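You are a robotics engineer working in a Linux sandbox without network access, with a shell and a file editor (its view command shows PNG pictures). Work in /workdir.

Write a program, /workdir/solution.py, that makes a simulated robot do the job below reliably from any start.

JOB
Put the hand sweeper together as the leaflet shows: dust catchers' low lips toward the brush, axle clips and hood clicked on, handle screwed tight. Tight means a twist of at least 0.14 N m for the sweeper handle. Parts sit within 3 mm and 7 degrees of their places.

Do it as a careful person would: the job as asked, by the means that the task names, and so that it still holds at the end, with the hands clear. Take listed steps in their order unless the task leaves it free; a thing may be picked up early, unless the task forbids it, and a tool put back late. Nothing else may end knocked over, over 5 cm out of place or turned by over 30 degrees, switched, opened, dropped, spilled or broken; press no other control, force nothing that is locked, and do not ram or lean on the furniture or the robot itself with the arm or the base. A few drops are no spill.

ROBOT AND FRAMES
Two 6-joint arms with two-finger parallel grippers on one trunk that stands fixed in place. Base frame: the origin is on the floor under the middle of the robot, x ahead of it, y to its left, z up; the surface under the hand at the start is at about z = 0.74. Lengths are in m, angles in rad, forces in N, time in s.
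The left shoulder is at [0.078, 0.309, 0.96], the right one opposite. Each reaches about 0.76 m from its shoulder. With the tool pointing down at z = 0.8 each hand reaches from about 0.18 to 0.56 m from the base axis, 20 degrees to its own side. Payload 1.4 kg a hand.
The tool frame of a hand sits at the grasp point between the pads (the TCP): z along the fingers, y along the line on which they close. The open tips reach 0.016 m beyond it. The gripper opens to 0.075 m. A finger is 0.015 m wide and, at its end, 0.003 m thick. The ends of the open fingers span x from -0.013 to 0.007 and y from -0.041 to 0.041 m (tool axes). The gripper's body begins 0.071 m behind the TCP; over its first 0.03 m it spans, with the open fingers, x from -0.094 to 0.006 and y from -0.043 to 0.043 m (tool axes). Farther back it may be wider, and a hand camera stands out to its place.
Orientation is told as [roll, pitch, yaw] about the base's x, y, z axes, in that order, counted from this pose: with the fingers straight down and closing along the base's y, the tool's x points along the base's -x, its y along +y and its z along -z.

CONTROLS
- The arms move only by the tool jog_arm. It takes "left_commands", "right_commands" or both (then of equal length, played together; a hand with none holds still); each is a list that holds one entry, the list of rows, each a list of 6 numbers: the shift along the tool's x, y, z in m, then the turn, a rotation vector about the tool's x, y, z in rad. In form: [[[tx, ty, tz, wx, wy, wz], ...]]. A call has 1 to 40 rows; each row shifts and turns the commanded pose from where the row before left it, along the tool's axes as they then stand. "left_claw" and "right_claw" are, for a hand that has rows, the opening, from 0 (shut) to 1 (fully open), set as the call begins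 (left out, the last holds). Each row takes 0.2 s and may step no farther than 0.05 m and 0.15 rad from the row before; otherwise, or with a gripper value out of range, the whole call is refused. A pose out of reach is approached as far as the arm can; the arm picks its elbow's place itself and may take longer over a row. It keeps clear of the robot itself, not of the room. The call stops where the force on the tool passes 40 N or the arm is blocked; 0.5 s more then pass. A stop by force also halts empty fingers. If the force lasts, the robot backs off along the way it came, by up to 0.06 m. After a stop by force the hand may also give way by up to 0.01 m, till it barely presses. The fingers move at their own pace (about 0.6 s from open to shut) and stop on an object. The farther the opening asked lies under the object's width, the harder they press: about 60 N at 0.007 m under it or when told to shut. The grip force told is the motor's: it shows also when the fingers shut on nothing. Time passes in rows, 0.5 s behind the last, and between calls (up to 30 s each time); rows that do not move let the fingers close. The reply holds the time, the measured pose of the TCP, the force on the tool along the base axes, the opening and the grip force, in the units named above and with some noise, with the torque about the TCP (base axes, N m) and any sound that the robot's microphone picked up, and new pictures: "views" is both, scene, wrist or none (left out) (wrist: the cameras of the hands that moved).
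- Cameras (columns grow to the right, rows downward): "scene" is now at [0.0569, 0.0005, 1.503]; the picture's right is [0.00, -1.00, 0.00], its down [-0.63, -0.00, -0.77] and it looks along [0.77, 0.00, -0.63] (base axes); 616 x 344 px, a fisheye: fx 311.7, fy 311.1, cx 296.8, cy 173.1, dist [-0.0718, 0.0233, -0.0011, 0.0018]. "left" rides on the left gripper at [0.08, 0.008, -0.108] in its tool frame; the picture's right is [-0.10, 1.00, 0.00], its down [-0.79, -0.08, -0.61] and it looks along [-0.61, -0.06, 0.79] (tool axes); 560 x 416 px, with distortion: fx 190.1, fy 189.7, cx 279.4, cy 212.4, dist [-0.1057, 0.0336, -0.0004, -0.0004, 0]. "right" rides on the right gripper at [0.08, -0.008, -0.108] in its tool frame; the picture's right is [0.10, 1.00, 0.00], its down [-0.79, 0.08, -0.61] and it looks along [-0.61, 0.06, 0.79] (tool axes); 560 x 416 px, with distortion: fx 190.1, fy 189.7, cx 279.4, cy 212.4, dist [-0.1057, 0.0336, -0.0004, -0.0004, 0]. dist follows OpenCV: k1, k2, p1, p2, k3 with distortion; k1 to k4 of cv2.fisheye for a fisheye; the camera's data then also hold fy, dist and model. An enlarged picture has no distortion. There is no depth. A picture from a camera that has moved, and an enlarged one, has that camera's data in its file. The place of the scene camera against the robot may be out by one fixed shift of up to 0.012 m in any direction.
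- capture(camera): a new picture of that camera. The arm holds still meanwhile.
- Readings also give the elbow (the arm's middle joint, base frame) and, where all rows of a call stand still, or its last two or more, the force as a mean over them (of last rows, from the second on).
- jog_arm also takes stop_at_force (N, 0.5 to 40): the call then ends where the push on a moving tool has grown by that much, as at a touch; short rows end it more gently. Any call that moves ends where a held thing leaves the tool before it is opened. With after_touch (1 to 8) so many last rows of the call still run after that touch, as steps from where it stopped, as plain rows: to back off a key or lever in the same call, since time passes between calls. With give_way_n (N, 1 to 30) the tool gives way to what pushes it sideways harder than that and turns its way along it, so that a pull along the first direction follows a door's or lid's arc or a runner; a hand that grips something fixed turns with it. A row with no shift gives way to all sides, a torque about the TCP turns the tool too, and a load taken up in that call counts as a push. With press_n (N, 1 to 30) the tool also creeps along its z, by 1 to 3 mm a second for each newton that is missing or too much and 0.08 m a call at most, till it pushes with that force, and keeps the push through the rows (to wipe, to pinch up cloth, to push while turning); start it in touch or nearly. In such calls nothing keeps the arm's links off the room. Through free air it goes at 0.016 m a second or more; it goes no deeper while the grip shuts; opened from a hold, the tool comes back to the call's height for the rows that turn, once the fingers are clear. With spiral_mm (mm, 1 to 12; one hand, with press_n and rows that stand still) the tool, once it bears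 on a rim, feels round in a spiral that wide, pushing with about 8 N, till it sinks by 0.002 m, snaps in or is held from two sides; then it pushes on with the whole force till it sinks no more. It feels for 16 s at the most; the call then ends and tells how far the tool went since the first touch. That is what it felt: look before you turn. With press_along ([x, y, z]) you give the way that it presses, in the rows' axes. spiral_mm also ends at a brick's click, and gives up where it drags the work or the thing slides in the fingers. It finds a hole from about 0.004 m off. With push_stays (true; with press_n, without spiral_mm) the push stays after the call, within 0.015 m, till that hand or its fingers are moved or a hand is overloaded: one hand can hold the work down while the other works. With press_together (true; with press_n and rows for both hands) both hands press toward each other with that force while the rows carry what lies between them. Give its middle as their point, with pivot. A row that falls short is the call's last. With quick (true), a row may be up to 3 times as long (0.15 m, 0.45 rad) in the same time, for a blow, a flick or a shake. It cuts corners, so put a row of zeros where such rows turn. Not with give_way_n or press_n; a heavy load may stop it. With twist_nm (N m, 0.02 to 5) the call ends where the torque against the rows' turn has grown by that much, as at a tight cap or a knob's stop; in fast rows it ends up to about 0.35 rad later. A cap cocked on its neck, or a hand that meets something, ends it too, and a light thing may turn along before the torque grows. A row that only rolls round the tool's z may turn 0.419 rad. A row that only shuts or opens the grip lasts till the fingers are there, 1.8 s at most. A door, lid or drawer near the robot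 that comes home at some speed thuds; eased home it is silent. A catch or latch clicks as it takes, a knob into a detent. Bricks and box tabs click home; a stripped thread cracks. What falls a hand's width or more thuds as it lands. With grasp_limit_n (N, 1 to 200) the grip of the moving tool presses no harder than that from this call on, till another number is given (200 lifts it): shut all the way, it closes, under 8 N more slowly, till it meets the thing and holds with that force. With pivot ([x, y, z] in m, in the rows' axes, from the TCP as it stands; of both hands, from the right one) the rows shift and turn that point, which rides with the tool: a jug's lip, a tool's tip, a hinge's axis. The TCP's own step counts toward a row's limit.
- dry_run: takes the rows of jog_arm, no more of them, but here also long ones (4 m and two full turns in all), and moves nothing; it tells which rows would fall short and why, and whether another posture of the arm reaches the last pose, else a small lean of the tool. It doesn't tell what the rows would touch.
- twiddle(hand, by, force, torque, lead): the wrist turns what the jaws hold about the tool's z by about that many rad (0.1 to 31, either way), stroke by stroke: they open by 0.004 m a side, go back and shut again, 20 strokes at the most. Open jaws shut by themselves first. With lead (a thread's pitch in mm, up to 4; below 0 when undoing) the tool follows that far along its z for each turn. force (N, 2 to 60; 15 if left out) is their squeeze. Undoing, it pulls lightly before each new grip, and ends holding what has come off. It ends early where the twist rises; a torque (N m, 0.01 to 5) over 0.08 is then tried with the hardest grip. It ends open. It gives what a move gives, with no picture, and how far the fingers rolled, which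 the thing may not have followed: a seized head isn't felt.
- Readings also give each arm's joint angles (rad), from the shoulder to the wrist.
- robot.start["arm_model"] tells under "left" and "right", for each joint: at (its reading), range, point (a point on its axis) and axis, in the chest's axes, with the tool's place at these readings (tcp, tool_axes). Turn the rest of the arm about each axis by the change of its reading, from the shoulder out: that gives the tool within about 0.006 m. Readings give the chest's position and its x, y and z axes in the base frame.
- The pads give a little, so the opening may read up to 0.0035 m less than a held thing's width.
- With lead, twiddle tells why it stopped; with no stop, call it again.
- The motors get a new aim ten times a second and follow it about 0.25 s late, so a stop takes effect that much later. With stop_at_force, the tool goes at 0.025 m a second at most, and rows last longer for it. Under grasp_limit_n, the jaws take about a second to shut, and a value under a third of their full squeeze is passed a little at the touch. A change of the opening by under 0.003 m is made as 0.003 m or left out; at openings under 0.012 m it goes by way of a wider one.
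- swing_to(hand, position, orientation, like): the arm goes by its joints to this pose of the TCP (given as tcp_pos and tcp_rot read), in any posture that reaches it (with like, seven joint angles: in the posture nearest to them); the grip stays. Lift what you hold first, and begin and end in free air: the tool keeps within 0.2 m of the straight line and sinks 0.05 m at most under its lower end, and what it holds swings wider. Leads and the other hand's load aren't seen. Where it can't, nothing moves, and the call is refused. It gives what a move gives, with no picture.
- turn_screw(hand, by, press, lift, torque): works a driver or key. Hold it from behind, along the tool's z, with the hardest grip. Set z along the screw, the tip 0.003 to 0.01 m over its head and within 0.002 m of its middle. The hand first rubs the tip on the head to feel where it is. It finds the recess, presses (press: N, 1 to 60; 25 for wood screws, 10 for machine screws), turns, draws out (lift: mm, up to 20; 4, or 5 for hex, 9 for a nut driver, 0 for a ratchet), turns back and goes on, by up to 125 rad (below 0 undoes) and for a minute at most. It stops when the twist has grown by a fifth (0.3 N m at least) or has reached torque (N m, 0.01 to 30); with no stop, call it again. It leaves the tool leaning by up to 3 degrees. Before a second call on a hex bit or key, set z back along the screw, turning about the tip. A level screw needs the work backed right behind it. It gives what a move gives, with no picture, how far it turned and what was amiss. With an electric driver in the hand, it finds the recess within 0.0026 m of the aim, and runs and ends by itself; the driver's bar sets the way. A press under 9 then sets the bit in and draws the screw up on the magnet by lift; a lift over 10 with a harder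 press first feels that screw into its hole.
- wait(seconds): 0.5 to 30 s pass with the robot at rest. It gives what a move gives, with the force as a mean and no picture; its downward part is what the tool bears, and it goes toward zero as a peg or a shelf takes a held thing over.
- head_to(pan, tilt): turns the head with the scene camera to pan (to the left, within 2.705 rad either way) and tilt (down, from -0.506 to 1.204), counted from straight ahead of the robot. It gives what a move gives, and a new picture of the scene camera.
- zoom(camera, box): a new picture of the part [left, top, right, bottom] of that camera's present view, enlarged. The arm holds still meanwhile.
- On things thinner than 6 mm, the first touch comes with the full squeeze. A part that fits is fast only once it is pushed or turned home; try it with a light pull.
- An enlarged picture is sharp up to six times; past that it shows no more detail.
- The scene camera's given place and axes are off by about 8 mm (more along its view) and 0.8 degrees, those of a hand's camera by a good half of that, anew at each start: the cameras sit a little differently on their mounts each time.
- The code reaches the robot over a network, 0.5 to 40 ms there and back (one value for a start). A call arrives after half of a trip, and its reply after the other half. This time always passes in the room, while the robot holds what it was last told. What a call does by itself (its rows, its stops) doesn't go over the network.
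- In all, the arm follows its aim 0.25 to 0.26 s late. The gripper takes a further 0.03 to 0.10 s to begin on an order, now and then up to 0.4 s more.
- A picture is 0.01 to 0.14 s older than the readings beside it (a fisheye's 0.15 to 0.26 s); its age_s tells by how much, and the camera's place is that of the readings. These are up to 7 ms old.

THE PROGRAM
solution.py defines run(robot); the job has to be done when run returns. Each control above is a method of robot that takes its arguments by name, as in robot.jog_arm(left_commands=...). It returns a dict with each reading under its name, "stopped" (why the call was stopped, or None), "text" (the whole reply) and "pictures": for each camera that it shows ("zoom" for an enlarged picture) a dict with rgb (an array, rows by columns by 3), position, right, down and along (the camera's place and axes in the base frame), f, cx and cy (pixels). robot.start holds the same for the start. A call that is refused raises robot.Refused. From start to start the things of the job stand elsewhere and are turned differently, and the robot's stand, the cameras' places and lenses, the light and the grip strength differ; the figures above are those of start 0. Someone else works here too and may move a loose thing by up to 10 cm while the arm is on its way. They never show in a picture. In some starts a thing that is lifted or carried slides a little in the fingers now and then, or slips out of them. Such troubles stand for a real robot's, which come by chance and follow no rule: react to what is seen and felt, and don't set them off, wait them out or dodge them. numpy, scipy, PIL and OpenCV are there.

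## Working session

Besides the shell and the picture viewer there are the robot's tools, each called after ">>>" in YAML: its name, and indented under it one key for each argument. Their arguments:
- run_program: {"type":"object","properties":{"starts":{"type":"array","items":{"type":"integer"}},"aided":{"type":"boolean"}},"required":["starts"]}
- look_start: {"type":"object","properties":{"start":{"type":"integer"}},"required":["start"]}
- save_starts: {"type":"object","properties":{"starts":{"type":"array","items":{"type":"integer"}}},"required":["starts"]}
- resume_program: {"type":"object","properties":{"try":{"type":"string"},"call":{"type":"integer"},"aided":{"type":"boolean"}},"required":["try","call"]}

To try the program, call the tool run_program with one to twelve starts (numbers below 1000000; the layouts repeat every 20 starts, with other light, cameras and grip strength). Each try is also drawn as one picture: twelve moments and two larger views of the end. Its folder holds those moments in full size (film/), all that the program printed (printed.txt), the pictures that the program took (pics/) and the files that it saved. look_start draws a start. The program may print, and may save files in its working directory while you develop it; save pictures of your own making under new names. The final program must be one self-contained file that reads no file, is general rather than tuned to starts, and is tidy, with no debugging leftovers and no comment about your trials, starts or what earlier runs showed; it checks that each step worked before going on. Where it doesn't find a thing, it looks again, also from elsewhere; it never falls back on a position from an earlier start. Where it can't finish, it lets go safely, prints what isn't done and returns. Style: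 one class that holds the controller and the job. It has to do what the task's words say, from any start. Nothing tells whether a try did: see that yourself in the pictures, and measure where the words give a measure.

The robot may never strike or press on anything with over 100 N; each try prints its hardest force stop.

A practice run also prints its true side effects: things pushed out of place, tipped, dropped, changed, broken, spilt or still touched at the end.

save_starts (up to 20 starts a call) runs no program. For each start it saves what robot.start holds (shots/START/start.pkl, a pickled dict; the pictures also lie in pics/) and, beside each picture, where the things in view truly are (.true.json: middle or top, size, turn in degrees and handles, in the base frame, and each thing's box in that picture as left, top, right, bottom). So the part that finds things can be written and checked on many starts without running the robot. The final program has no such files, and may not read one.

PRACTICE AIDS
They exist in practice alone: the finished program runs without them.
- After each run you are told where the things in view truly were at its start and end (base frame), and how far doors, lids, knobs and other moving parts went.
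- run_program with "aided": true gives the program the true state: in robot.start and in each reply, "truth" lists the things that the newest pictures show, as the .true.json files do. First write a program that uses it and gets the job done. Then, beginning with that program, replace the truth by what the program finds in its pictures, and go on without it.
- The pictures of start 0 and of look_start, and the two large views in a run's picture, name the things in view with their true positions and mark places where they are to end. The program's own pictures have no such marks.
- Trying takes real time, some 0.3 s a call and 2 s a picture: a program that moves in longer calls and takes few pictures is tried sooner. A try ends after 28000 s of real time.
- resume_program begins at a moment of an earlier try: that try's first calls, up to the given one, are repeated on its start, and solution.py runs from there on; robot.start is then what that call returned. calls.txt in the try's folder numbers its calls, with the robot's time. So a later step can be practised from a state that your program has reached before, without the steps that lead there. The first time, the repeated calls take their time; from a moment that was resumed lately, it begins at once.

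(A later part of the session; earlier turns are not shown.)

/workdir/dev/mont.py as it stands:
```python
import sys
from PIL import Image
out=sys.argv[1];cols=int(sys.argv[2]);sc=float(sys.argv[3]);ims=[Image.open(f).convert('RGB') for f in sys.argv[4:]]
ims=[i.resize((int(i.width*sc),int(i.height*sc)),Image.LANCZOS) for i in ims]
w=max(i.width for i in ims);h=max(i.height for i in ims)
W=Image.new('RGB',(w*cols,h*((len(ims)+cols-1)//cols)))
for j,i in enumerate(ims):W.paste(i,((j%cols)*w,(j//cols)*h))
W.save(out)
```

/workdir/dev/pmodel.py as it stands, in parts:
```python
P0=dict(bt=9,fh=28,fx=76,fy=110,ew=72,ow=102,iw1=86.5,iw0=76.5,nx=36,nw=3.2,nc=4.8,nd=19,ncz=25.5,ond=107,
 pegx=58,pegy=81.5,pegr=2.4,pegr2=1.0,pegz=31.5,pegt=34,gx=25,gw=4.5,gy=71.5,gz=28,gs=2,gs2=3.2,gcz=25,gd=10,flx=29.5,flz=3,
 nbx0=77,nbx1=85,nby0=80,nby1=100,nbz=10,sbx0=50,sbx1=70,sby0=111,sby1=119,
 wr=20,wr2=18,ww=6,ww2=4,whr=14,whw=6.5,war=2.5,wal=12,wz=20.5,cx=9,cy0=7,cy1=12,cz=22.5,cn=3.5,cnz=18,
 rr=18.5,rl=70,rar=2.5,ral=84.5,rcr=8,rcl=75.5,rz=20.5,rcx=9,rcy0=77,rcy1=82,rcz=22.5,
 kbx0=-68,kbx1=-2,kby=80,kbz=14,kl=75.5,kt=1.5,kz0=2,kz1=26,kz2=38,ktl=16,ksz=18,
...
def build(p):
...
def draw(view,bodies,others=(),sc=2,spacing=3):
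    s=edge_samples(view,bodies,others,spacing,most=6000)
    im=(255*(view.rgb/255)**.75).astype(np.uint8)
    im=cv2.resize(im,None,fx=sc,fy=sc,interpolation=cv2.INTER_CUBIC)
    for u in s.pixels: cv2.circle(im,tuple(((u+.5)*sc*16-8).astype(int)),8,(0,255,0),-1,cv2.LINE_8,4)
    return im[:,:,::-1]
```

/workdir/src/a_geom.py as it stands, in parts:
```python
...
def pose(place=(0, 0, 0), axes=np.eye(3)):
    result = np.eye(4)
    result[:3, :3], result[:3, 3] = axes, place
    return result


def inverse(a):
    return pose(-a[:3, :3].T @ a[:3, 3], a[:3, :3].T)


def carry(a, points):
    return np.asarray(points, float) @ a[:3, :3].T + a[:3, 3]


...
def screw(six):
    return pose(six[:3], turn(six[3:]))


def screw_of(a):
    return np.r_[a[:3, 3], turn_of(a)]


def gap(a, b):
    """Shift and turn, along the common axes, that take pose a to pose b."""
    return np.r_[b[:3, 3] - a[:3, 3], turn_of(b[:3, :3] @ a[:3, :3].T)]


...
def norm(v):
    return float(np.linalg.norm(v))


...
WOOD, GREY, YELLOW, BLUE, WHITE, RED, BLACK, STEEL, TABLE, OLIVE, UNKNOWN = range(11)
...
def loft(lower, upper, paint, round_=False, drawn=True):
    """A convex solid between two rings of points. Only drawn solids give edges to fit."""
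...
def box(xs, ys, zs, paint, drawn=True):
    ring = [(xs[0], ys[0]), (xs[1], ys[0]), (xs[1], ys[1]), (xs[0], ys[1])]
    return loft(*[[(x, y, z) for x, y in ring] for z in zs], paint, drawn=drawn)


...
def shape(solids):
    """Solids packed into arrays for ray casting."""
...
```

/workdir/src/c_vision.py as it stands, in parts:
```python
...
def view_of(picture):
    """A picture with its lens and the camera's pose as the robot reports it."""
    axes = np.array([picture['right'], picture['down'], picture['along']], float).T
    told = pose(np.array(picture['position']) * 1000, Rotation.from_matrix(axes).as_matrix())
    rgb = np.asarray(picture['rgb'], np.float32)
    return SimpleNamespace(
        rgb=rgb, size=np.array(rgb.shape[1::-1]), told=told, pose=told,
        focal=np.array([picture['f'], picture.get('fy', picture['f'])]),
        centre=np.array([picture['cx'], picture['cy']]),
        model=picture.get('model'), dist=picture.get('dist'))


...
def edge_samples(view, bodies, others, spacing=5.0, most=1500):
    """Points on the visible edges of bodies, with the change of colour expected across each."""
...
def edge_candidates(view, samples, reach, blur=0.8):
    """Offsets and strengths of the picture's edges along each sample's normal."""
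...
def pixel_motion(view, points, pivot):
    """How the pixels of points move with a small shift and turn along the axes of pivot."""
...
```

View /workdir/pics/a.png

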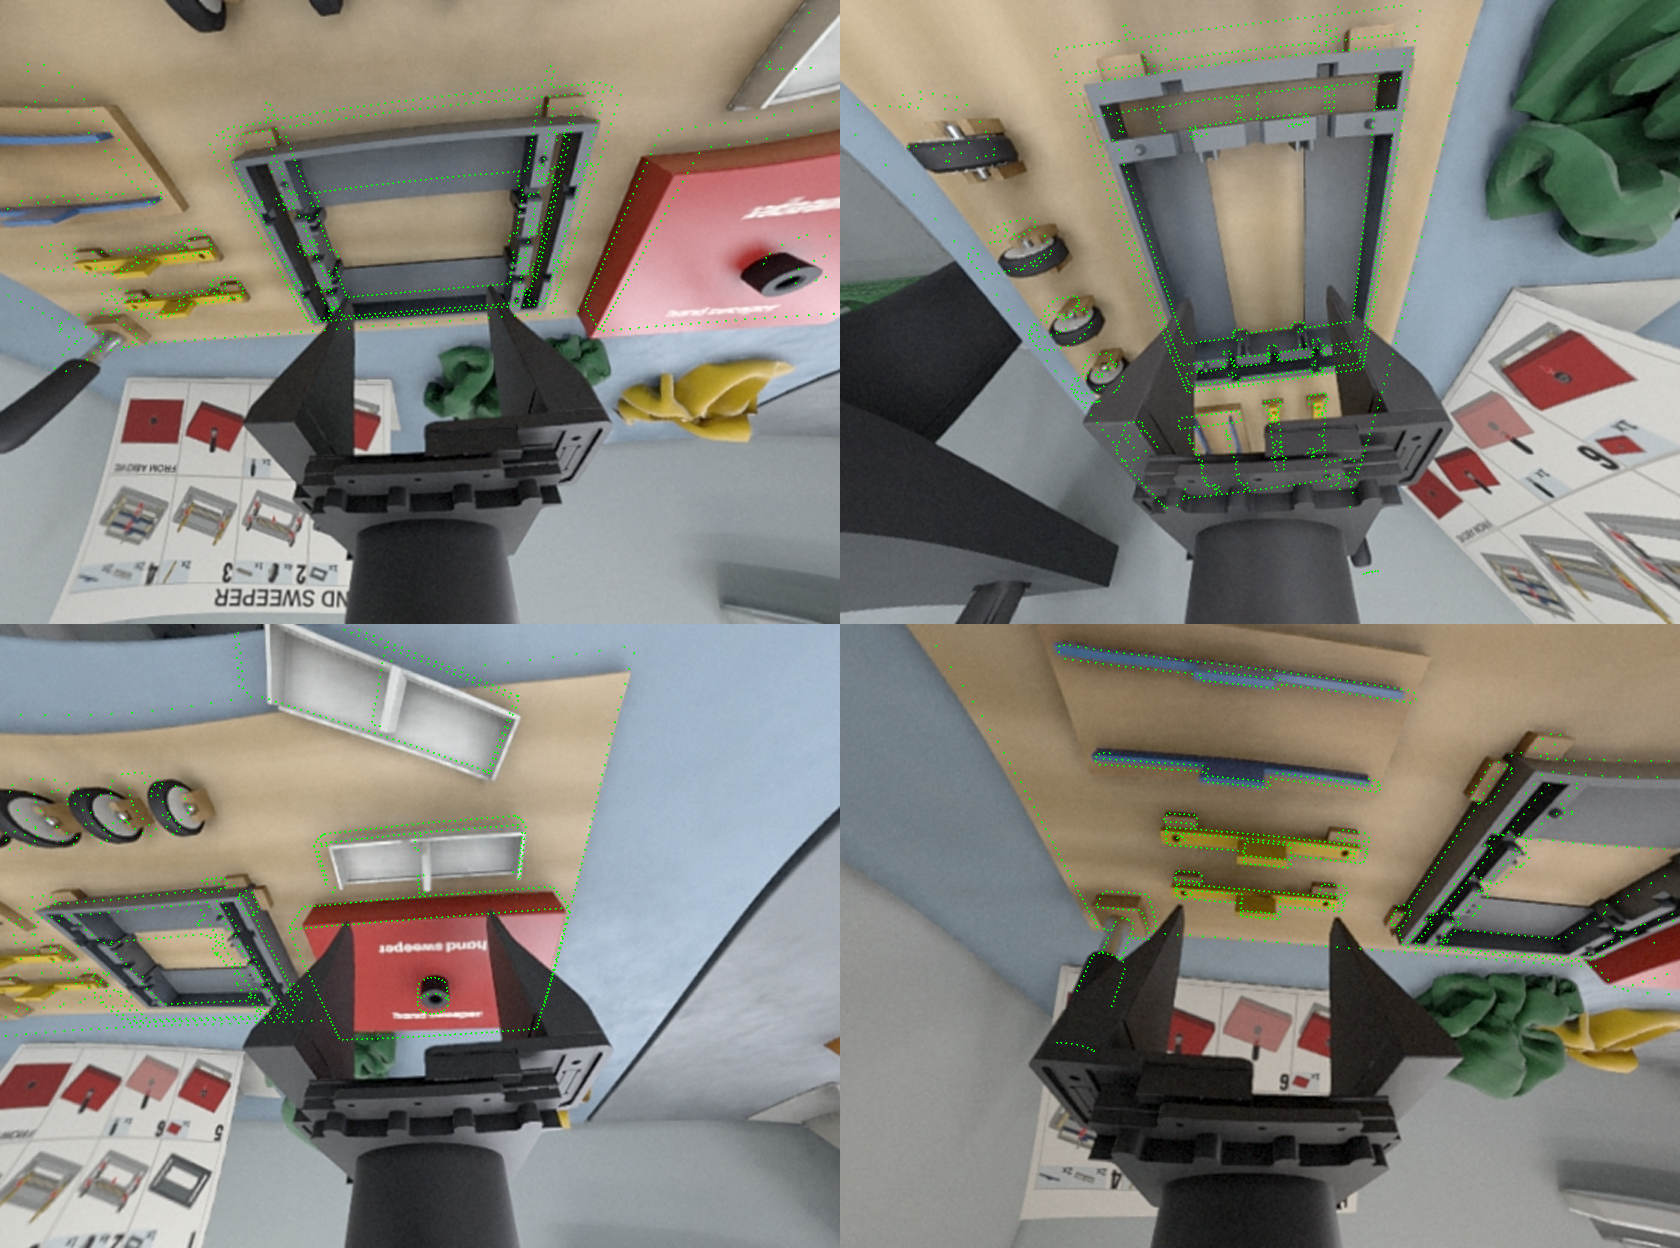

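```bash
cd /workdir && cat >> src/c_vision.py <<'EOF'
def moved(bodies, motion):
    return [(form, motion @ place) for form, place in bodies]


def rough_fit(view, bodies, others, pivot, spread, guesses=3):
    """Rigid motions of bodies, within spread, that lay their edges roughly on the picture's."""
    samples = edge_samples(view, bodies, others, 6.0)
    if len(samples.points) < 15:
        return [np.eye(4)]
    some = np.linspace(0, len(samples.points) - 1, min(len(samples.points), 350)).astype(int)
    motion = pixel_motion(view, samples.points[some], pivot) * spread
    flat = motion.reshape(-1, 6)
    sizes, ways = np.linalg.eigh(flat.T @ flat / len(some))
    sizes = np.sqrt(np.maximum(sizes, 1e-6))
    wanted = (samples.across[some, :, None] * samples.change[some, None]).reshape(-1, 6).astype(np.float32)
    chance = np.random.default_rng(0)
    found, width = np.zeros((1, 6)), np.ones(6)
    for blur, count, keep in ((5, 4000, 30), (3.5, 2000, 20), (2.2, 1500, 12), (1.4, 1200, 12)):
        image = cv2.GaussianBlur(view.rgb, (0, 0), blur)
        scale = blur / 8 / (np.linalg.norm(image, axis=2, keepdims=True) + 40)
        slopes = np.dstack([cv2.Sobel(image, -1, 1, 0), cv2.Sobel(image, -1, 0, 1)]) * scale
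        trials = np.r_[found, found[np.arange(count) % len(found)]
                       + (chance.normal(size=(count, 6)) * width) @ ways.T]
        at = np.rint(samples.pixels[some] + (trials @ flat.T).reshape(len(trials), -1, 2)).astype(int)
        at = np.clip(at, 0, view.size - 1)
        slope = np.einsum('knc,nc->kn', slopes[at[..., 1], at[..., 0]], wanted)
        score = (slope / (np.abs(slope) + 0.04)) @ samples.weight[some] / samples.weight[some].sum()
        order, found = np.argsort(0.002 * (trials ** 2).sum(1) - score), []
        for trial in trials[order[:400]]:
            if len(found) < keep and all(norm((trial - other) @ ways * sizes) > blur for other in found):
                found.append(trial)
        found, width = np.array(found), np.minimum(0.7, 0.5 * blur / sizes)
    return [pivot @ screw(trial * spread) @ inverse(pivot) for trial in found[:guesses]]


def match(candidates, expected, width):
    """The likeliest edge for each sample, as its offset and a weight."""
    offset, strength = candidates
    worth = strength / (1 + ((offset - expected[:, None]) / width) ** 2) ** 2
    best = worth.argmax(1)[:, None]
    return np.take_along_axis(offset, best, 1)[:, 0], np.take_along_axis(worth, best, 1)[:, 0]


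def fine_fit(views, bodies, others, pivot, spread, motion=np.eye(4), reaches=(6, 3), spacing=4.0):
    """The rigid motion of bodies that lays their edges on those of the pictures.

    spread is how far they may be from where they are given, along and about the axes of pivot.
    The result tells the motion, the share of the edges that were found, and what doubt is left.
    """
    result = SimpleNamespace(motion=motion, share=0.0, count=0, doubt=np.array(spread, float))
    prior = np.diag(1 / np.square(spread))
    for reach in reaches:
        rows, weights, offsets, strengths = [], [], [], []
        for view in views:
            samples = edge_samples(view, moved(bodies, motion), others + view.hidden_by, spacing)
            if len(samples.points):
                rows.append(np.einsum('nck,nc->nk', pixel_motion(view, samples.points, motion @ pivot),
                                      samples.across))
                offset, strength = edge_candidates(view, samples, reach)
                offsets.append(offset)
                strengths.append(strength)
                weights.append(samples.weight)
        if sum(map(len, rows)) < 8:
            return result
        rows, weights = np.concatenate(rows), np.concatenate(weights)
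        candidates = np.concatenate(offsets), np.concatenate(strengths)
        so_far, step = screw_of(inverse(pivot) @ motion @ pivot), np.zeros(6)
        for width in np.geomspace(reach, 0.9, 9):
            offset, worth = match(candidates, rows @ step, width)
            weighted = rows.T * worth * weights / (1 + width)
            step = np.linalg.solve(weighted @ rows + prior, weighted @ offset - prior @ so_far)
        motion = motion @ pivot @ screw(step) @ inverse(pivot)
        near = (np.abs(candidates[0] - (rows @ step)[:, None]) < 1.2) & (candidates[1] > 0.3)
        result = SimpleNamespace(motion=motion, share=near.any(1) @ weights / weights.sum(), count=len(rows),
                                 doubt=np.sqrt(np.diag(np.linalg.inv(weighted @ rows + prior))))
    return result


def wide_fit(view, bodies, others, pivot, spread):
    """The best fit from several rough guesses."""
    guesses = [np.eye(4)] + rough_fit(view, bodies, others + view.hidden_by, pivot, spread)
    best = max((fine_fit([view], bodies, others, pivot, spread, guess, (6,), 7.0) for guess in guesses),
               key=lambda fit: fit.share)
    return fine_fit([view], bodies, others, pivot, spread, best.motion, (5, 3))


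EOF
sed -i "s/model=picture.get('model'), dist=picture.get('dist'))/model=picture.get('model'), dist=picture.get('dist'), hidden_by=[])/" src/c_vision.py
cat >> dev/pmodel.py <<'EOF'
def rough_hand(w=75):
    s=[box((-94,6),(-50,50),(-200,-62),UNKNOWN,False)]
    for k in(1,-1):
        s.append(loft([(-5,k*(w/2-3),20),(12,k*(w/2-3),20),(12,k*(w/2+7),20),(-5,k*(w/2+7),20)],[(-50,k*(w/2-3),-62),(10,k*(w/2-3),-62),(10,k*(w/2+40),-62),(-50,k*(w/2+40),-62)],UNKNOWN,drawn=False))
    return shape(s)
def tcp(s,h):
    return pose(np.array(s[h+'_tcp_pos'])*1000,Rotation.from_euler('xyz',s[h+'_tcp_rot']).as_matrix()@np.diag([-1.,1,-1]))
EOF
cat > dev/cams.py <<'EOF'
import pickle,time
import numpy as np
for f in('src/a_geom.py','src/c_vision.py','dev/pmodel.py'):exec(open(f).read())
np.set_printoptions(precision=2,suppress=True,linewidth=170)
L=pickle.load(open('/workdir/runs/005_start1/e2.pkl','rb'))
L1=pickle.load(open('/workdir/runs/004_start1/e1.pkl','rb'))
B=build(P0);O=pose((-472,-148,-749));H=rough_hand()
ims=[];out=[]
for i,t in enumerate(L):
    v=view_of(t[2])
    if t[2].get('model'):
        v.pose=O@v.told;v.hidden_by=[(H,O@tcp(t[3],t[1]))]
        t0=time.time();r=wide_fit(v,B,[],v.pose,np.array([8,8,8,2.5,2.5,2.5]))
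        v.pose=inverse(r.motion)@v.pose;v.hidden_by=moved(v.hidden_by,inverse(r.motion));cur=v
        print(i,t[0],round(time.time()-t0,2),round(r.share,2),r.count,gap(O@v.told,v.pose),r.doubt)
        ims.append(draw(v,B,v.hidden_by,sc=1.1));out.append([v])
    else:
        v.pose=cur.pose;v.hidden_by=cur.hidden_by;out[-1].append(v)
g=[]
for t in L1[:7]:
    v=view_of(t[2]);v.pose=O@v.told
    if not g:
        r=wide_fit(v,B,[],pose((40,0,20)),np.array([12,12,10,.5,.5,.5]));m=inverse(r.motion)
    v.pose=m@v.pose;g.append(v)
r=fine_fit(g,B,[],pose((40,0,20)),np.array([12,12,10,1,1,1]),reaches=(12,6,3))
for v in g:v.pose=inverse(r.motion)@v.pose
print(r.share,gap(O@v.told,v.pose));out.append(g)
pickle.dump(out,open('dev/views.pkl','wb'))
cv2.imwrite('pics/a.png',np.vstack([np.hstack(ims[k:k+3]) for k in(0,3,6)]))
EOF
python3 dev/cams.py
```

```text
0 f0 0.58 0.79 774 [-12.02   6.68  11.05  -1.43   1.11   0.22] [0.53 0.63 0.3  0.18 0.1  0.07]
4 f1 0.57 0.67 796 [-7.45  6.4  12.38 -0.81  1.21  0.85] [0.28 0.37 0.18 0.11 0.07 0.05]
9 w0 0.64 0.64 557 [-6.35  5.5  14.33 -0.68  1.48  0.89] [0.49 0.77 0.42 0.18 0.1  0.06]
13 w1 0.46 0.76 540 [ 1.91 15.96  8.05 -1.17  1.56  1.03] [0.64 0.9  0.54 0.21 0.15 0.11]
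16 f2 0.54 0.76 589 [ 1.73 16.18  6.7  -1.64  1.62  0.48] [0.71 0.57 0.23 0.16 0.18 0.12]
19 f3 0.42 0.75 584 [ 1.05 19.73  3.89 -0.89  1.66  0.19] [0.53 0.45 0.35 0.15 0.14 0.11]
22 f4 0.64 0.78 816 [ 9.65 13.73  4.52 -1.34  1.93  0.12] [0.48 0.53 0.25 0.15 0.12 0.1 ]
25 d0 0.58 0.79 809 [ 9.59 13.89  4.62 -1.33  1.89  0.17] [0.49 0.53 0.25 0.15 0.12 0.1 ]
28 d1 0.45 0.83 755 [-9.16  3.02 11.55 -1.99 -0.23  0.55] [0.51 0.58 0.37 0.14 0.09 0.06]
31 d2 0.46 0.82 499 [-14.26   4.48   7.64  -1.77   0.07   0.54] [0.62 0.63 0.46 0.2  0.11 0.08]
34 d3 0.73 0.84 490 [-0.66 11.29  6.56 -2.4   0.15  0.78] [1.   0.87 0.42 0.16 0.2  0.13]
37 r0 0.47 0.74 690 [-0.47  0.38 -0.89  0.97 -0.51 -0.3 ] [0.68 0.65 0.46 0.15 0.1  0.06]
41 r1 0.48 0.69 790 [ 1.58 -0.75 -0.21  1.02  0.06  0.7 ] [0.57 0.68 0.32 0.2  0.1  0.07]
45 via 0.49 0.79 808 [ 0.39  0.57 -0.8   0.79 -0.5   0.13] [0.5  0.55 0.34 0.14 0.08 0.06]
46 r2 0.51 0.68 512 [ 0.02  1.57 -1.88  0.16  0.28 -0.19] [0.81 0.93 0.4  0.2  0.18 0.16]
50 via 0.56 0.79 863 [-0.06  1.1  -0.44  0.75 -0.33  0.16] [0.52 0.58 0.37 0.14 0.08 0.06]
51 r3 0.39 0.69 443 [ 0.91 -1.43  2.99  1.08 -0.31  0.03] [0.75 1.07 0.53 0.29 0.16 0.17]
0.49504792845057816 [  3.99   3.82 -13.85  -0.29   0.45  -0.61]
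```

View /workdir/pics/a.png

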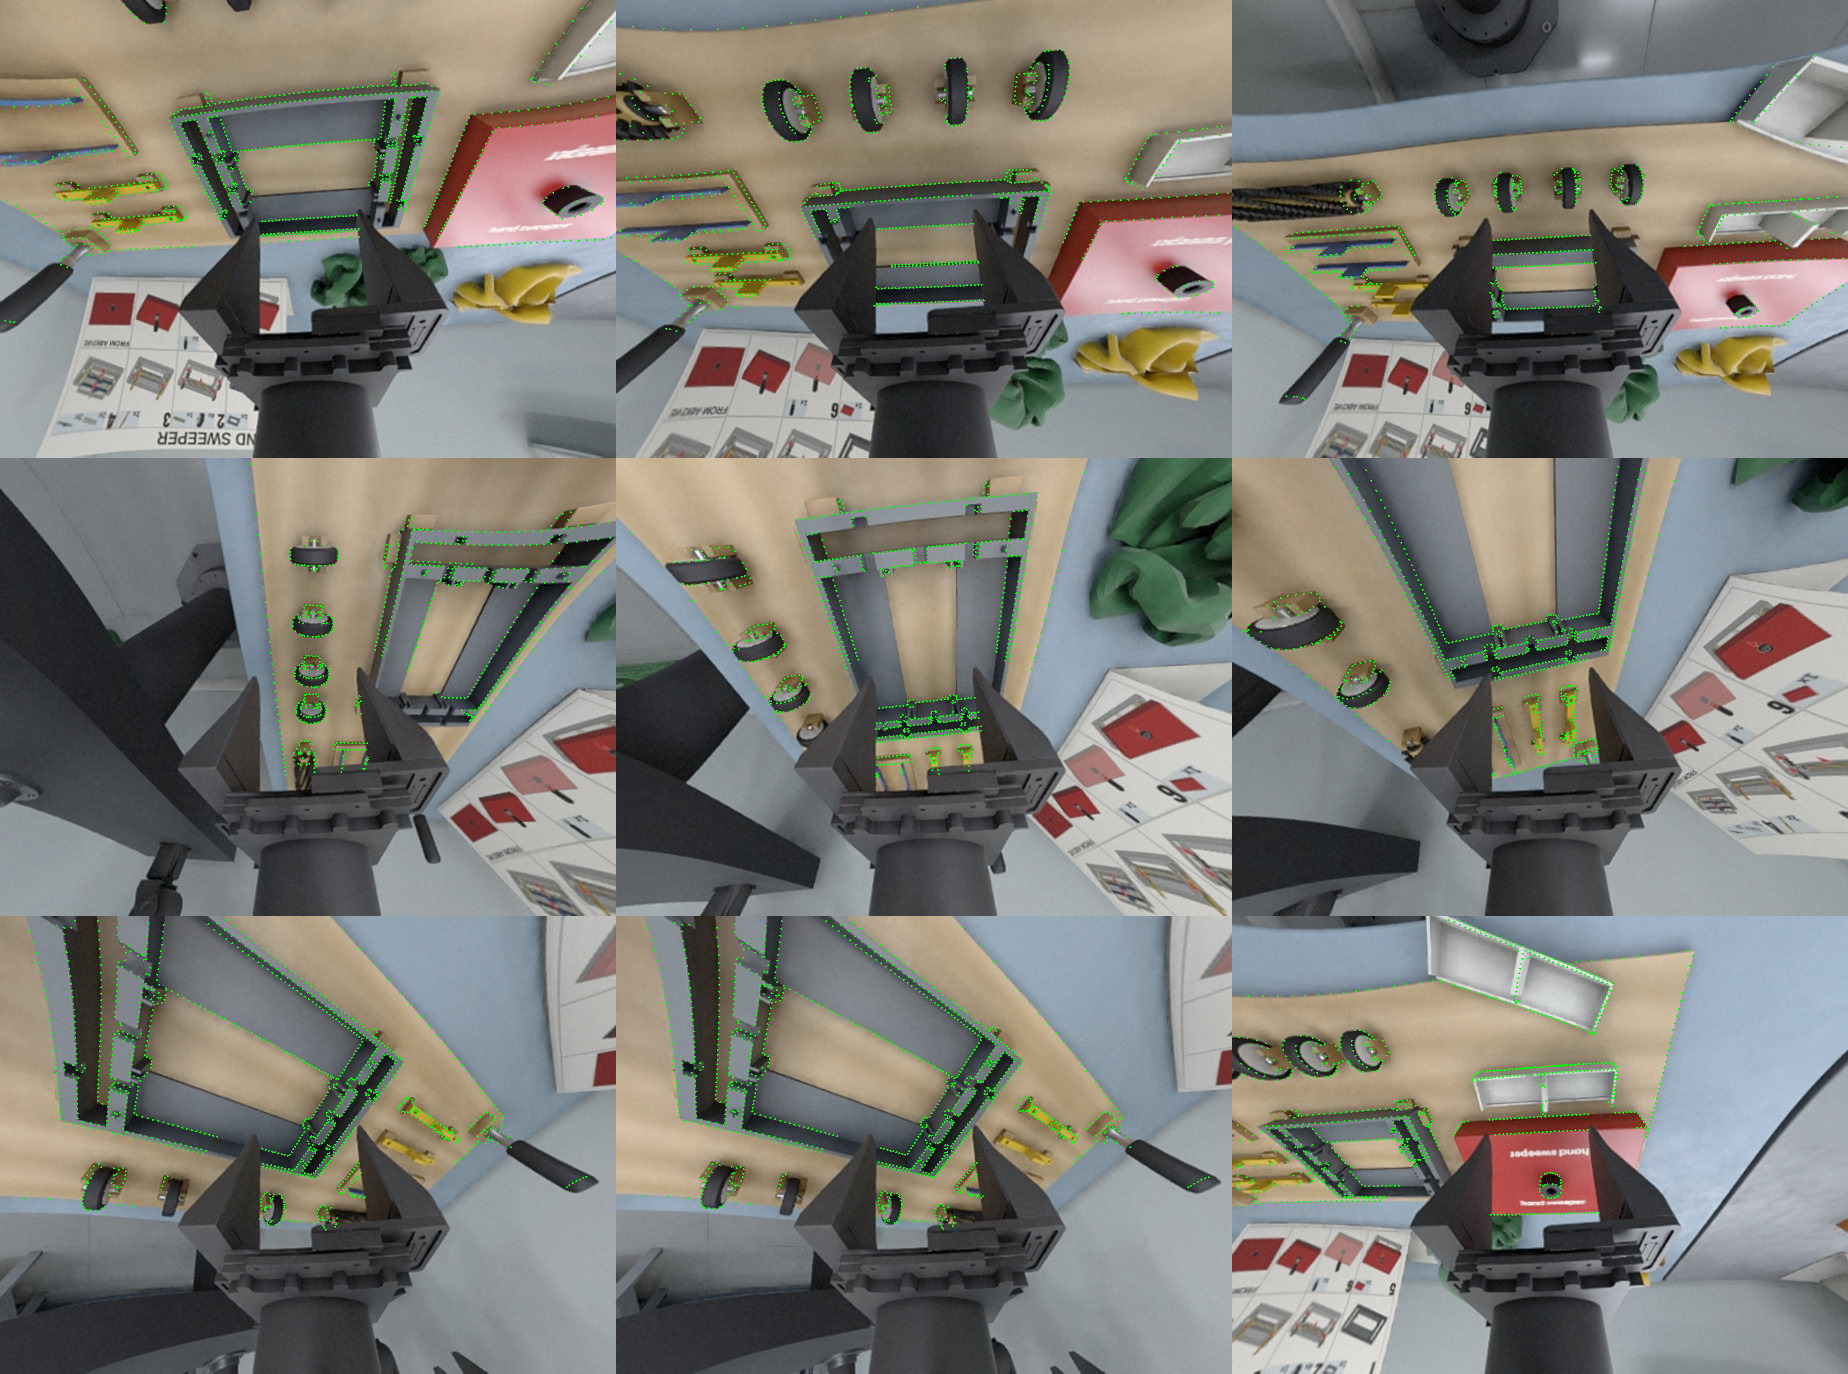

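```bash
cd /workdir && cat > dev/bundle.py <<'EOF'
import pickle,time,sys,json,os
import numpy as np
for f in('src/a_geom.py','src/c_vision.py','dev/pmodel.py'):exec(open(f).read())
np.set_printoptions(precision=2,suppress=True,linewidth=170)
def bundle(G,P,build,fixed,reaches,lens=True,sig=2.0):
    names=[k for k in P if k not in fixed];P=dict(P);Pi=dict(P)
    def pts(B,src):
        o=np.zeros((len(src),3))
        for n,(f,T) in enumerate(B):
            m=src[:,0]==n;e=f.edges[src[m,1].astype(int)];t=src[m,2:3]
            o[m]=carry(T,e[:,0]*(1-t)+e[:,1]*t)
        return o
    for reach in reaches:
        B=build(P);Bs=[build({**P,k:P[k]+.01}) for k in names]
        n=len(names)+6*len(G)+len(G);rows=[];off=[];st=[];w=[];vid=[]
        for gi,g in enumerate(G):
            for v in g:
                s=edge_samples(v,B,v.hidden_by,4,most=1500)
                if len(s.points)<5:continue
                r=np.zeros((len(s.points),n))
                pm=np.einsum('nck,nc->nk',pixel_motion(v,s.points,pose()),s.across)[:,:3]
                for j,b in enumerate(Bs): r[:,j]=((pts(b,s.source)-s.points)/.01*pm).sum(1)
                r[:,len(names)+6*gi:len(names)+6*gi+6]=np.einsum('nck,nc->nk',pixel_motion(v,s.points,g[0].pose),s.across)
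                if lens:r[:,len(names)+6*len(G)+gi]=((s.pixels-v.centre)*s.across).sum(1)*.01
                rr=reach if v.model is None else min(reach,5)
                o,t=edge_candidates(v,s,rr);rows.append(r);off.append(o);st.append(t);w.append(s.weight)
        rows=np.concatenate(rows);cand=np.concatenate(off),np.concatenate(st);w=np.concatenate(w)
        pr=np.r_[np.full(len(names),1/sig**2),np.tile([.01,.01,.01,.1,.1,.1],len(G)),np.full(len(G),1.)]
        so=np.zeros(n);so[:len(names)]=[P[k]-Pi[k] for k in names];x=np.zeros(n)
        for width in np.geomspace(reach,1.2,8):
            o,worth=match(cand,rows@x,width);W=rows.T*worth*w/(1+width)
            H=W@rows+np.diag(pr);x=np.linalg.solve(H,W@o-pr*so)
        for j,k in enumerate(names):P[k]+=x[j]
        for gi,g in enumerate(G):
            T=g[0].pose@inverse(screw(x[len(names)+6*gi:len(names)+6*gi+6]))
            for v in g:
                v.hidden_by=moved(v.hidden_by,T@inverse(v.pose));v.pose=T;v.focal=v.focal*(1+.01*x[len(names)+6*len(G)+gi]);v.fs=getattr(v,'fs',0)+x[len(names)+6*len(G)+gi]
        res=o-rows@x;print(reach,len(rows),(np.abs(res)<1).mean(),np.median(np.abs(res)))
    sd=np.sqrt(np.diag(np.linalg.inv(H)))
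    print(' '.join(f'{k}={P[k]:.2f}({P[k]-Pi[k]:+.1f}~{sd[j]:.2f})' for j,k in enumerate(names)))
    print('focal %',np.array([g[0].fs for g in G]))
    return P
if __name__=='__main__':
    G=pickle.load(open('dev/views.pkl','rb'))
    P=bundle(G,P0,build,['fx','fy','fxo','bt','kz0','rcl'],(14,10,6,4,3))
    json.dump(P,open('dev/P.json','w'));pickle.dump(G,open('dev/views2.pkl','wb'))
    B=build(P);os.makedirs('pics/o',exist_ok=True)
    for i,v in enumerate(sum(G,[])):cv2.imwrite(f'pics/o/{i:02d}.png',draw(v,B,v.hidden_by,sc=1.6))
EOF
time python3 dev/bundle.py; python3 dev/mont.py pics/a.png 2 1 pics/o/{02,18,17,24,11,15}.png
```

```text
14 44755 0.8107027147804714 0.31237176391529253
10 45426 0.8385065821335799 0.2973399740952472
6 45935 0.8336997931860237 0.3010162986874309
4 45517 0.8373574708350726 0.2980279662415729
3 45666 0.8360924977006964 0.297182565309284
fh=28.07(+0.1~0.04) ew=72.13(+0.1~0.03) ow=101.96(-0.0~0.02) iw1=86.11(-0.4~0.03) iw0=75.95(-0.6~0.02) nx=36.05(+0.1~0.03) nw=3.39(+0.2~0.03) nc=4.97(+0.2~0.04) nd=17.86(-1.1~0.07) ncz=26.04(+0.5~0.10) ond=106.96(-0.0~0.05) pegx=58.10(+0.1~0.07) pegy=80.98(-0.5~0.08) pegr=2.30(-0.1~0.06) pegr2=1.00(-0.0~2.00) pegz=36.12(+4.6~0.18) pegt=34.00(-0.0~2.00) gx=25.08(+0.1~0.05) gw=4.53(+0.0~0.06) gy=70.98(-0.5~0.04) gz=28.00(-0.0~2.00) gs=4.49(+2.5~0.10) gs2=3.20(-0.0~2.00) gcz=26.08(+1.1~0.50) gd=10.74(+0.7~0.23) flx=30.06(+0.6~0.02) flz=4.10(+1.1~0.05) nbx0=76.94(-0.1~0.12) nbx1=86.36(+1.4~0.08) nby0=85.27(+5.3~0.12) nby1=106.64(+6.6~0.17) nbz=9.64(-0.4~0.13) sbx0=51.38(+1.4~0.12) sbx1=72.77(+2.8~0.12) sby0=110.67(-0.3~0.21) sby1=120.25(+1.2~0.11) wr=20.03(+0.0~0.03) wr2=18.08(+0.1~0.06) ww=5.99(-0.0~0.03) ww2=4.00(-0.0~0.06) whr=14.57(+0.6~0.05) whw=6.61(+0.1~0.06) war=3.02(+0.5~0.21) wal=12.67(+0.7~0.10)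 wz=20.54(+0.0~0.08) cx=9.69(+0.7~0.05) cy0=7.44(+0.4~0.07) cy1=13.56(+1.6~0.04) cz=22.61(+0.1~0.12) cn=5.34(+1.8~0.31) cnz=22.01(+4.0~0.24) rr=18.54(+0.0~0.03) rl=65.96(-4.0~0.13) rar=2.69(+0.2~0.32) ral=84.15(-0.3~0.31) rcr=7.06(-0.9~0.16) rz=20.30(-0.2~0.16) rcx=9.74(+0.7~0.10) rcy0=75.92(-1.1~0.14) rcy1=82.13(+0.1~0.17) rcz=23.04(+0.5~0.31) kbx0=-68.07(-0.1~0.07) kbx1=-2.26(-0.3~0.15) kby=85.16(+5.2~0.12) kbz=9.77(-4.2~0.11) kl=75.67(+0.2~0.15) kt=1.43(-0.1~0.02) kz1=19.82(-6.2~0.12) kz2=37.85(-0.1~0.13) ktl=15.79(-0.2~0.06) ksz=19.80(+1.8~0.13) cl=68.16(+0.2~0.08) cw=4.89(-0.1~0.03) cz0=1.23(-9.8~0.12) cz1=13.73(-3.3~0.08) cz2=32.47(-0.5~0.10) ctl=15.76(+0.8~0.06) ctw=2.69(-0.3~0.04) csx=11.71(+2.7~0.06) csy0=45.40(-4.6~0.08) csy1=66.00(-4.0~0.08) csz=7.28(-3.7~0.09) chx=58.20(+0.2~0.08) chr=2.81(+0.1~0.06) hbx=19.96(-0.0~0.14) hbz=15.91(-4.1~0.20) hr=13.37(-0.1~0.08) hz0=58.04(-4.0~0.41) hz1=134.61(+1.6~0.32) hr1=8.00(-0.0~2.00) hsr=8.06(+0.1~0.18) ox=79.36(-0.1~0.05) oy=113.33(-0.2~0.06) oz=36.60(+0.6~0.09) obr=14.00(+0.0~0.04) obz=56.66(+0.7~0.14) ohr=7.00(-0.0~2.00) dl=74.84(-0.2~0.06) dw=20.34(-0.2~0.04) dh=22.10(-1.9~0.12) dlip=6.73(-3.3~0.19) dt=2.32(+0.3~0.05) dfw=2.31(+0.3~0.10) dfx=17.33(+1.3~0.18) dfz=45.87(-0.1~0.22) dfl=2.00(-0.0~2.00) wx=-110.57(-0.6~0.04) rx=-120.65(-0.7~0.07) ry=-265.21(-0.2~0.10) k1=-55.20(-0.2~0.07) k2=-15.10(-0.1~0.07) ky=-265.44(-0.4~0.08) c1=35.05(+0.0~0.06) c2=85.20(+0.2~0.07) cy=-245.40(-0.4~0.06) hx=125.01(+0.0~0.24) hy=-365.61(-0.6~0.13)
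focal % [ 0.08  0.2   0.12 -0.45 -0.41 -0.11  0.04 -0.12  0.09  0.14 -0.69 -0.86  0.37  0.16 -0.22  0.21 -0.05 -0.56]
real	0m53.786s
user	0m52.982s
sys	0m2.282s
```

View /workdir/pics/a.png

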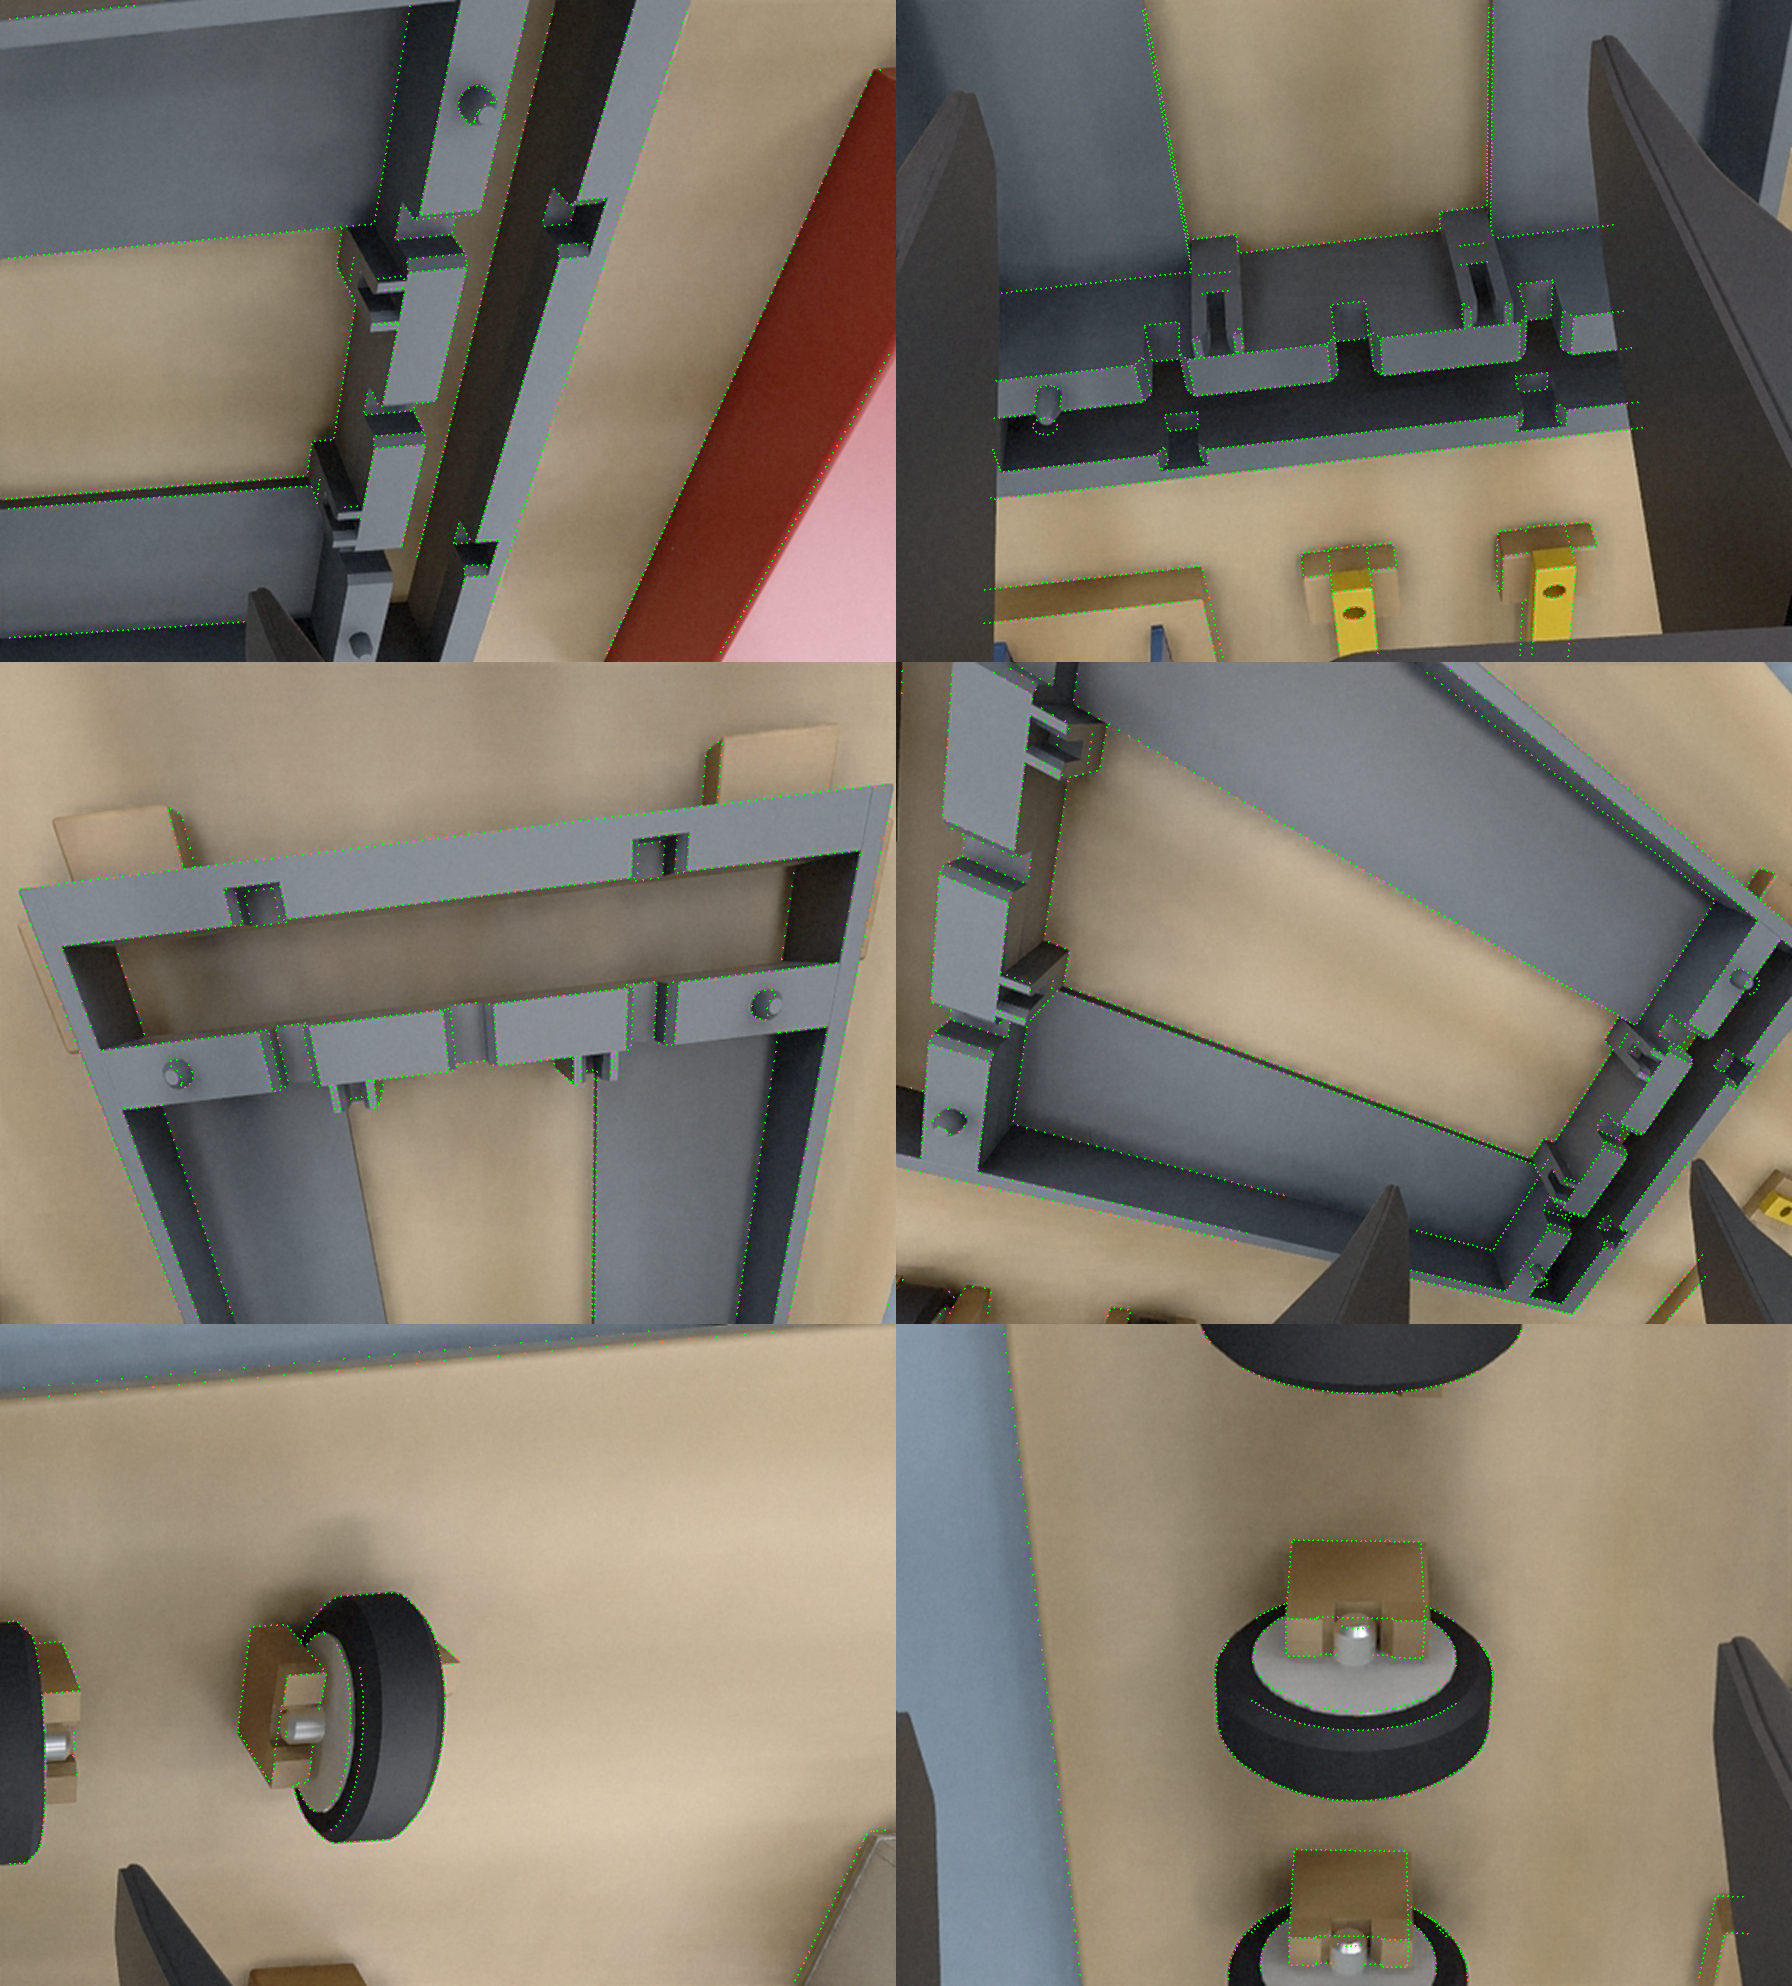

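```bash
cd /workdir && cat > /tmp/t.py <<'EOF'
__name__='x'
exec(open('dev/bundle.py').read())
G=pickle.load(open('dev/views2.pkl','rb'));P=json.load(open('dev/P.json'))
for g in G:
    for v in g: v.focal=v.focal/(1+.01*v.fs);v.fs=0
P.update(pegz=31.5,pegt=34,pegr2=1.2,gs=1.9,gs2=3.2,gz=28,gcz=26,gd=15,cn=3.6,cnz=17.5,cz0=7.5,cz1=13.5,kz1=20,ksz=12,kbz=10,csz=7.5,hz1=133,rl=68,nby0=85,nby1=107,hz0=56)
P=bundle(G,P,build,['fx','fy','fxo','bt','kz0','rcl'],(6,4,3,3),lens=False,sig=1)
json.dump(P,open('dev/P2.json','w'));pickle.dump(G,open('dev/views3.pkl','wb'))
B=build(P)
for i,v in enumerate(sum(G,[])):cv2.imwrite(f'pics/o/{i:02d}.png',draw(v,B,v.hidden_by,sc=1.6))
EOF
python3 /tmp/t.py;python3 dev/mont.py pics/a.png 2 1 pics/o/{23,35,39,43,44,52}.png
```

```text
6 45507 0.825499373722724 0.29736355955111105
4 44893 0.8327801661729 0.29504488488590586
3 45686 0.8232937880313443 0.305050259926611
3 45580 0.828894251864853 0.2997149040993349
fh=28.07(+0.0~0.04) ew=72.11(-0.0~0.03) ow=101.97(+0.0~0.02) iw1=86.11(+0.0~0.03) iw0=75.96(+0.0~0.02) nx=36.04(-0.0~0.03) nw=3.39(-0.0~0.03) nc=4.96(-0.0~0.04) nd=17.86(+0.0~0.07) ncz=26.05(+0.0~0.10) ond=106.97(+0.0~0.05) pegx=58.07(-0.0~0.06) pegy=81.02(+0.0~0.07) pegr=2.37(+0.1~0.05) pegr2=1.20(+0.0~0.12) pegz=31.84(+0.3~0.26) pegt=34.61(+0.6~0.22) gx=25.03(-0.0~0.03) gw=4.57(+0.0~0.04) gy=70.97(-0.0~0.04) gz=28.15(+0.1~0.11) gs=1.78(-0.1~0.07) gs2=2.92(-0.3~0.06) gcz=26.03(+0.0~0.23) gd=15.97(+1.0~0.28) flx=30.04(-0.0~0.02) flz=4.09(-0.0~0.05) nbx0=76.93(-0.0~0.11) nbx1=86.34(-0.0~0.07) nby0=85.28(+0.3~0.11) nby1=106.70(-0.3~0.17) nbz=9.66(+0.0~0.13) sbx0=51.35(-0.0~0.12) sbx1=72.76(-0.0~0.12) sby0=110.68(+0.0~0.21) sby1=120.24(-0.0~0.11) wr=20.02(-0.0~0.03) wr2=18.07(-0.0~0.06) ww=5.99(-0.0~0.02) ww2=3.99(-0.0~0.06) whr=14.56(-0.0~0.05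) whw=6.60(-0.0~0.06) war=3.23(+0.2~0.07) wal=12.66(-0.0~0.07) wz=20.41(-0.1~0.08) cx=9.72(+0.0~0.05) cy0=7.46(+0.0~0.07) cy1=13.58(+0.0~0.04) cz=22.57(-0.0~0.11) cn=5.33(+1.7~0.06) cnz=17.49(-0.0~0.22) rr=18.58(+0.0~0.03) rl=66.06(-1.9~0.14) rar=3.40(+0.7~0.13) ral=83.88(-0.3~0.26) rcr=7.06(-0.0~0.16) rz=20.05(-0.3~0.16) rcx=9.76(+0.0~0.10) rcy0=76.05(+0.1~0.13) rcy1=82.23(+0.1~0.17) rcz=22.73(-0.3~0.25) kbx0=-68.00(+0.1~0.06) kbx1=-2.20(+0.1~0.14) kby=85.22(+0.1~0.12) kbz=9.73(-0.3~0.10) kl=75.52(-0.2~0.12) kt=1.43(+0.0~0.02) kz1=19.88(-0.1~0.11) kz2=37.83(-0.0~0.12) ktl=15.79(-0.0~0.06) ksz=8.21(-3.8~0.28) cl=68.14(-0.0~0.08) cw=4.89(-0.0~0.03) cz0=7.85(+0.3~0.11) cz1=13.68(+0.2~0.08) cz2=32.41(-0.1~0.09) ctl=15.76(+0.0~0.06) ctw=2.69(-0.0~0.04) csx=11.73(+0.0~0.06) csy0=45.45(+0.0~0.09) csy1=65.97(-0.0~0.08) csz=7.25(-0.3~0.09) chx=58.18(-0.0~0.08) chr=2.82(+0.0~0.06) hbx=20.15(+0.2~0.14) hbz=15.71(-0.2~0.20) hr=13.35(-0.0~0.08) hz0=57.30(+1.3~0.37) hz1=132.14(-0.9~0.53) hr1=9.85(+1.8~0.35) hsr=8.12(+0.1~0.19) ox=79.37(+0.0~0.04) oy=113.31(-0.0~0.06) oz=36.56(-0.0~0.09) obr=14.00(-0.0~0.04) obz=56.64(-0.0~0.14) ohr=7.00(-0.0~1.00) dl=74.87(+0.0~0.06) dw=20.34(-0.0~0.04) dh=22.09(-0.0~0.12) dlip=6.72(-0.0~0.18) dt=2.33(+0.0~0.05) dfw=2.30(-0.0~0.11) dfx=17.40(+0.1~0.17) dfz=45.89(+0.0~0.22) dfl=2.00(-0.0~1.00) wx=-110.51(+0.1~0.04) rx=-120.59(+0.1~0.07) ry=-265.37(-0.2~0.10) k1=-55.11(+0.1~0.06) k2=-15.05(+0.0~0.06) ky=-265.49(-0.0~0.07) c1=35.09(+0.0~0.06) c2=85.23(+0.0~0.07) cy=-245.42(-0.0~0.06) hx=125.38(+0.4~0.22) hy=-365.77(-0.2~0.13)
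focal % [0. 0. 0. 0. 0. 0. 0. 0. 0. 0. 0. 0. 0. 0. 0. 0. 0. 0.]
```

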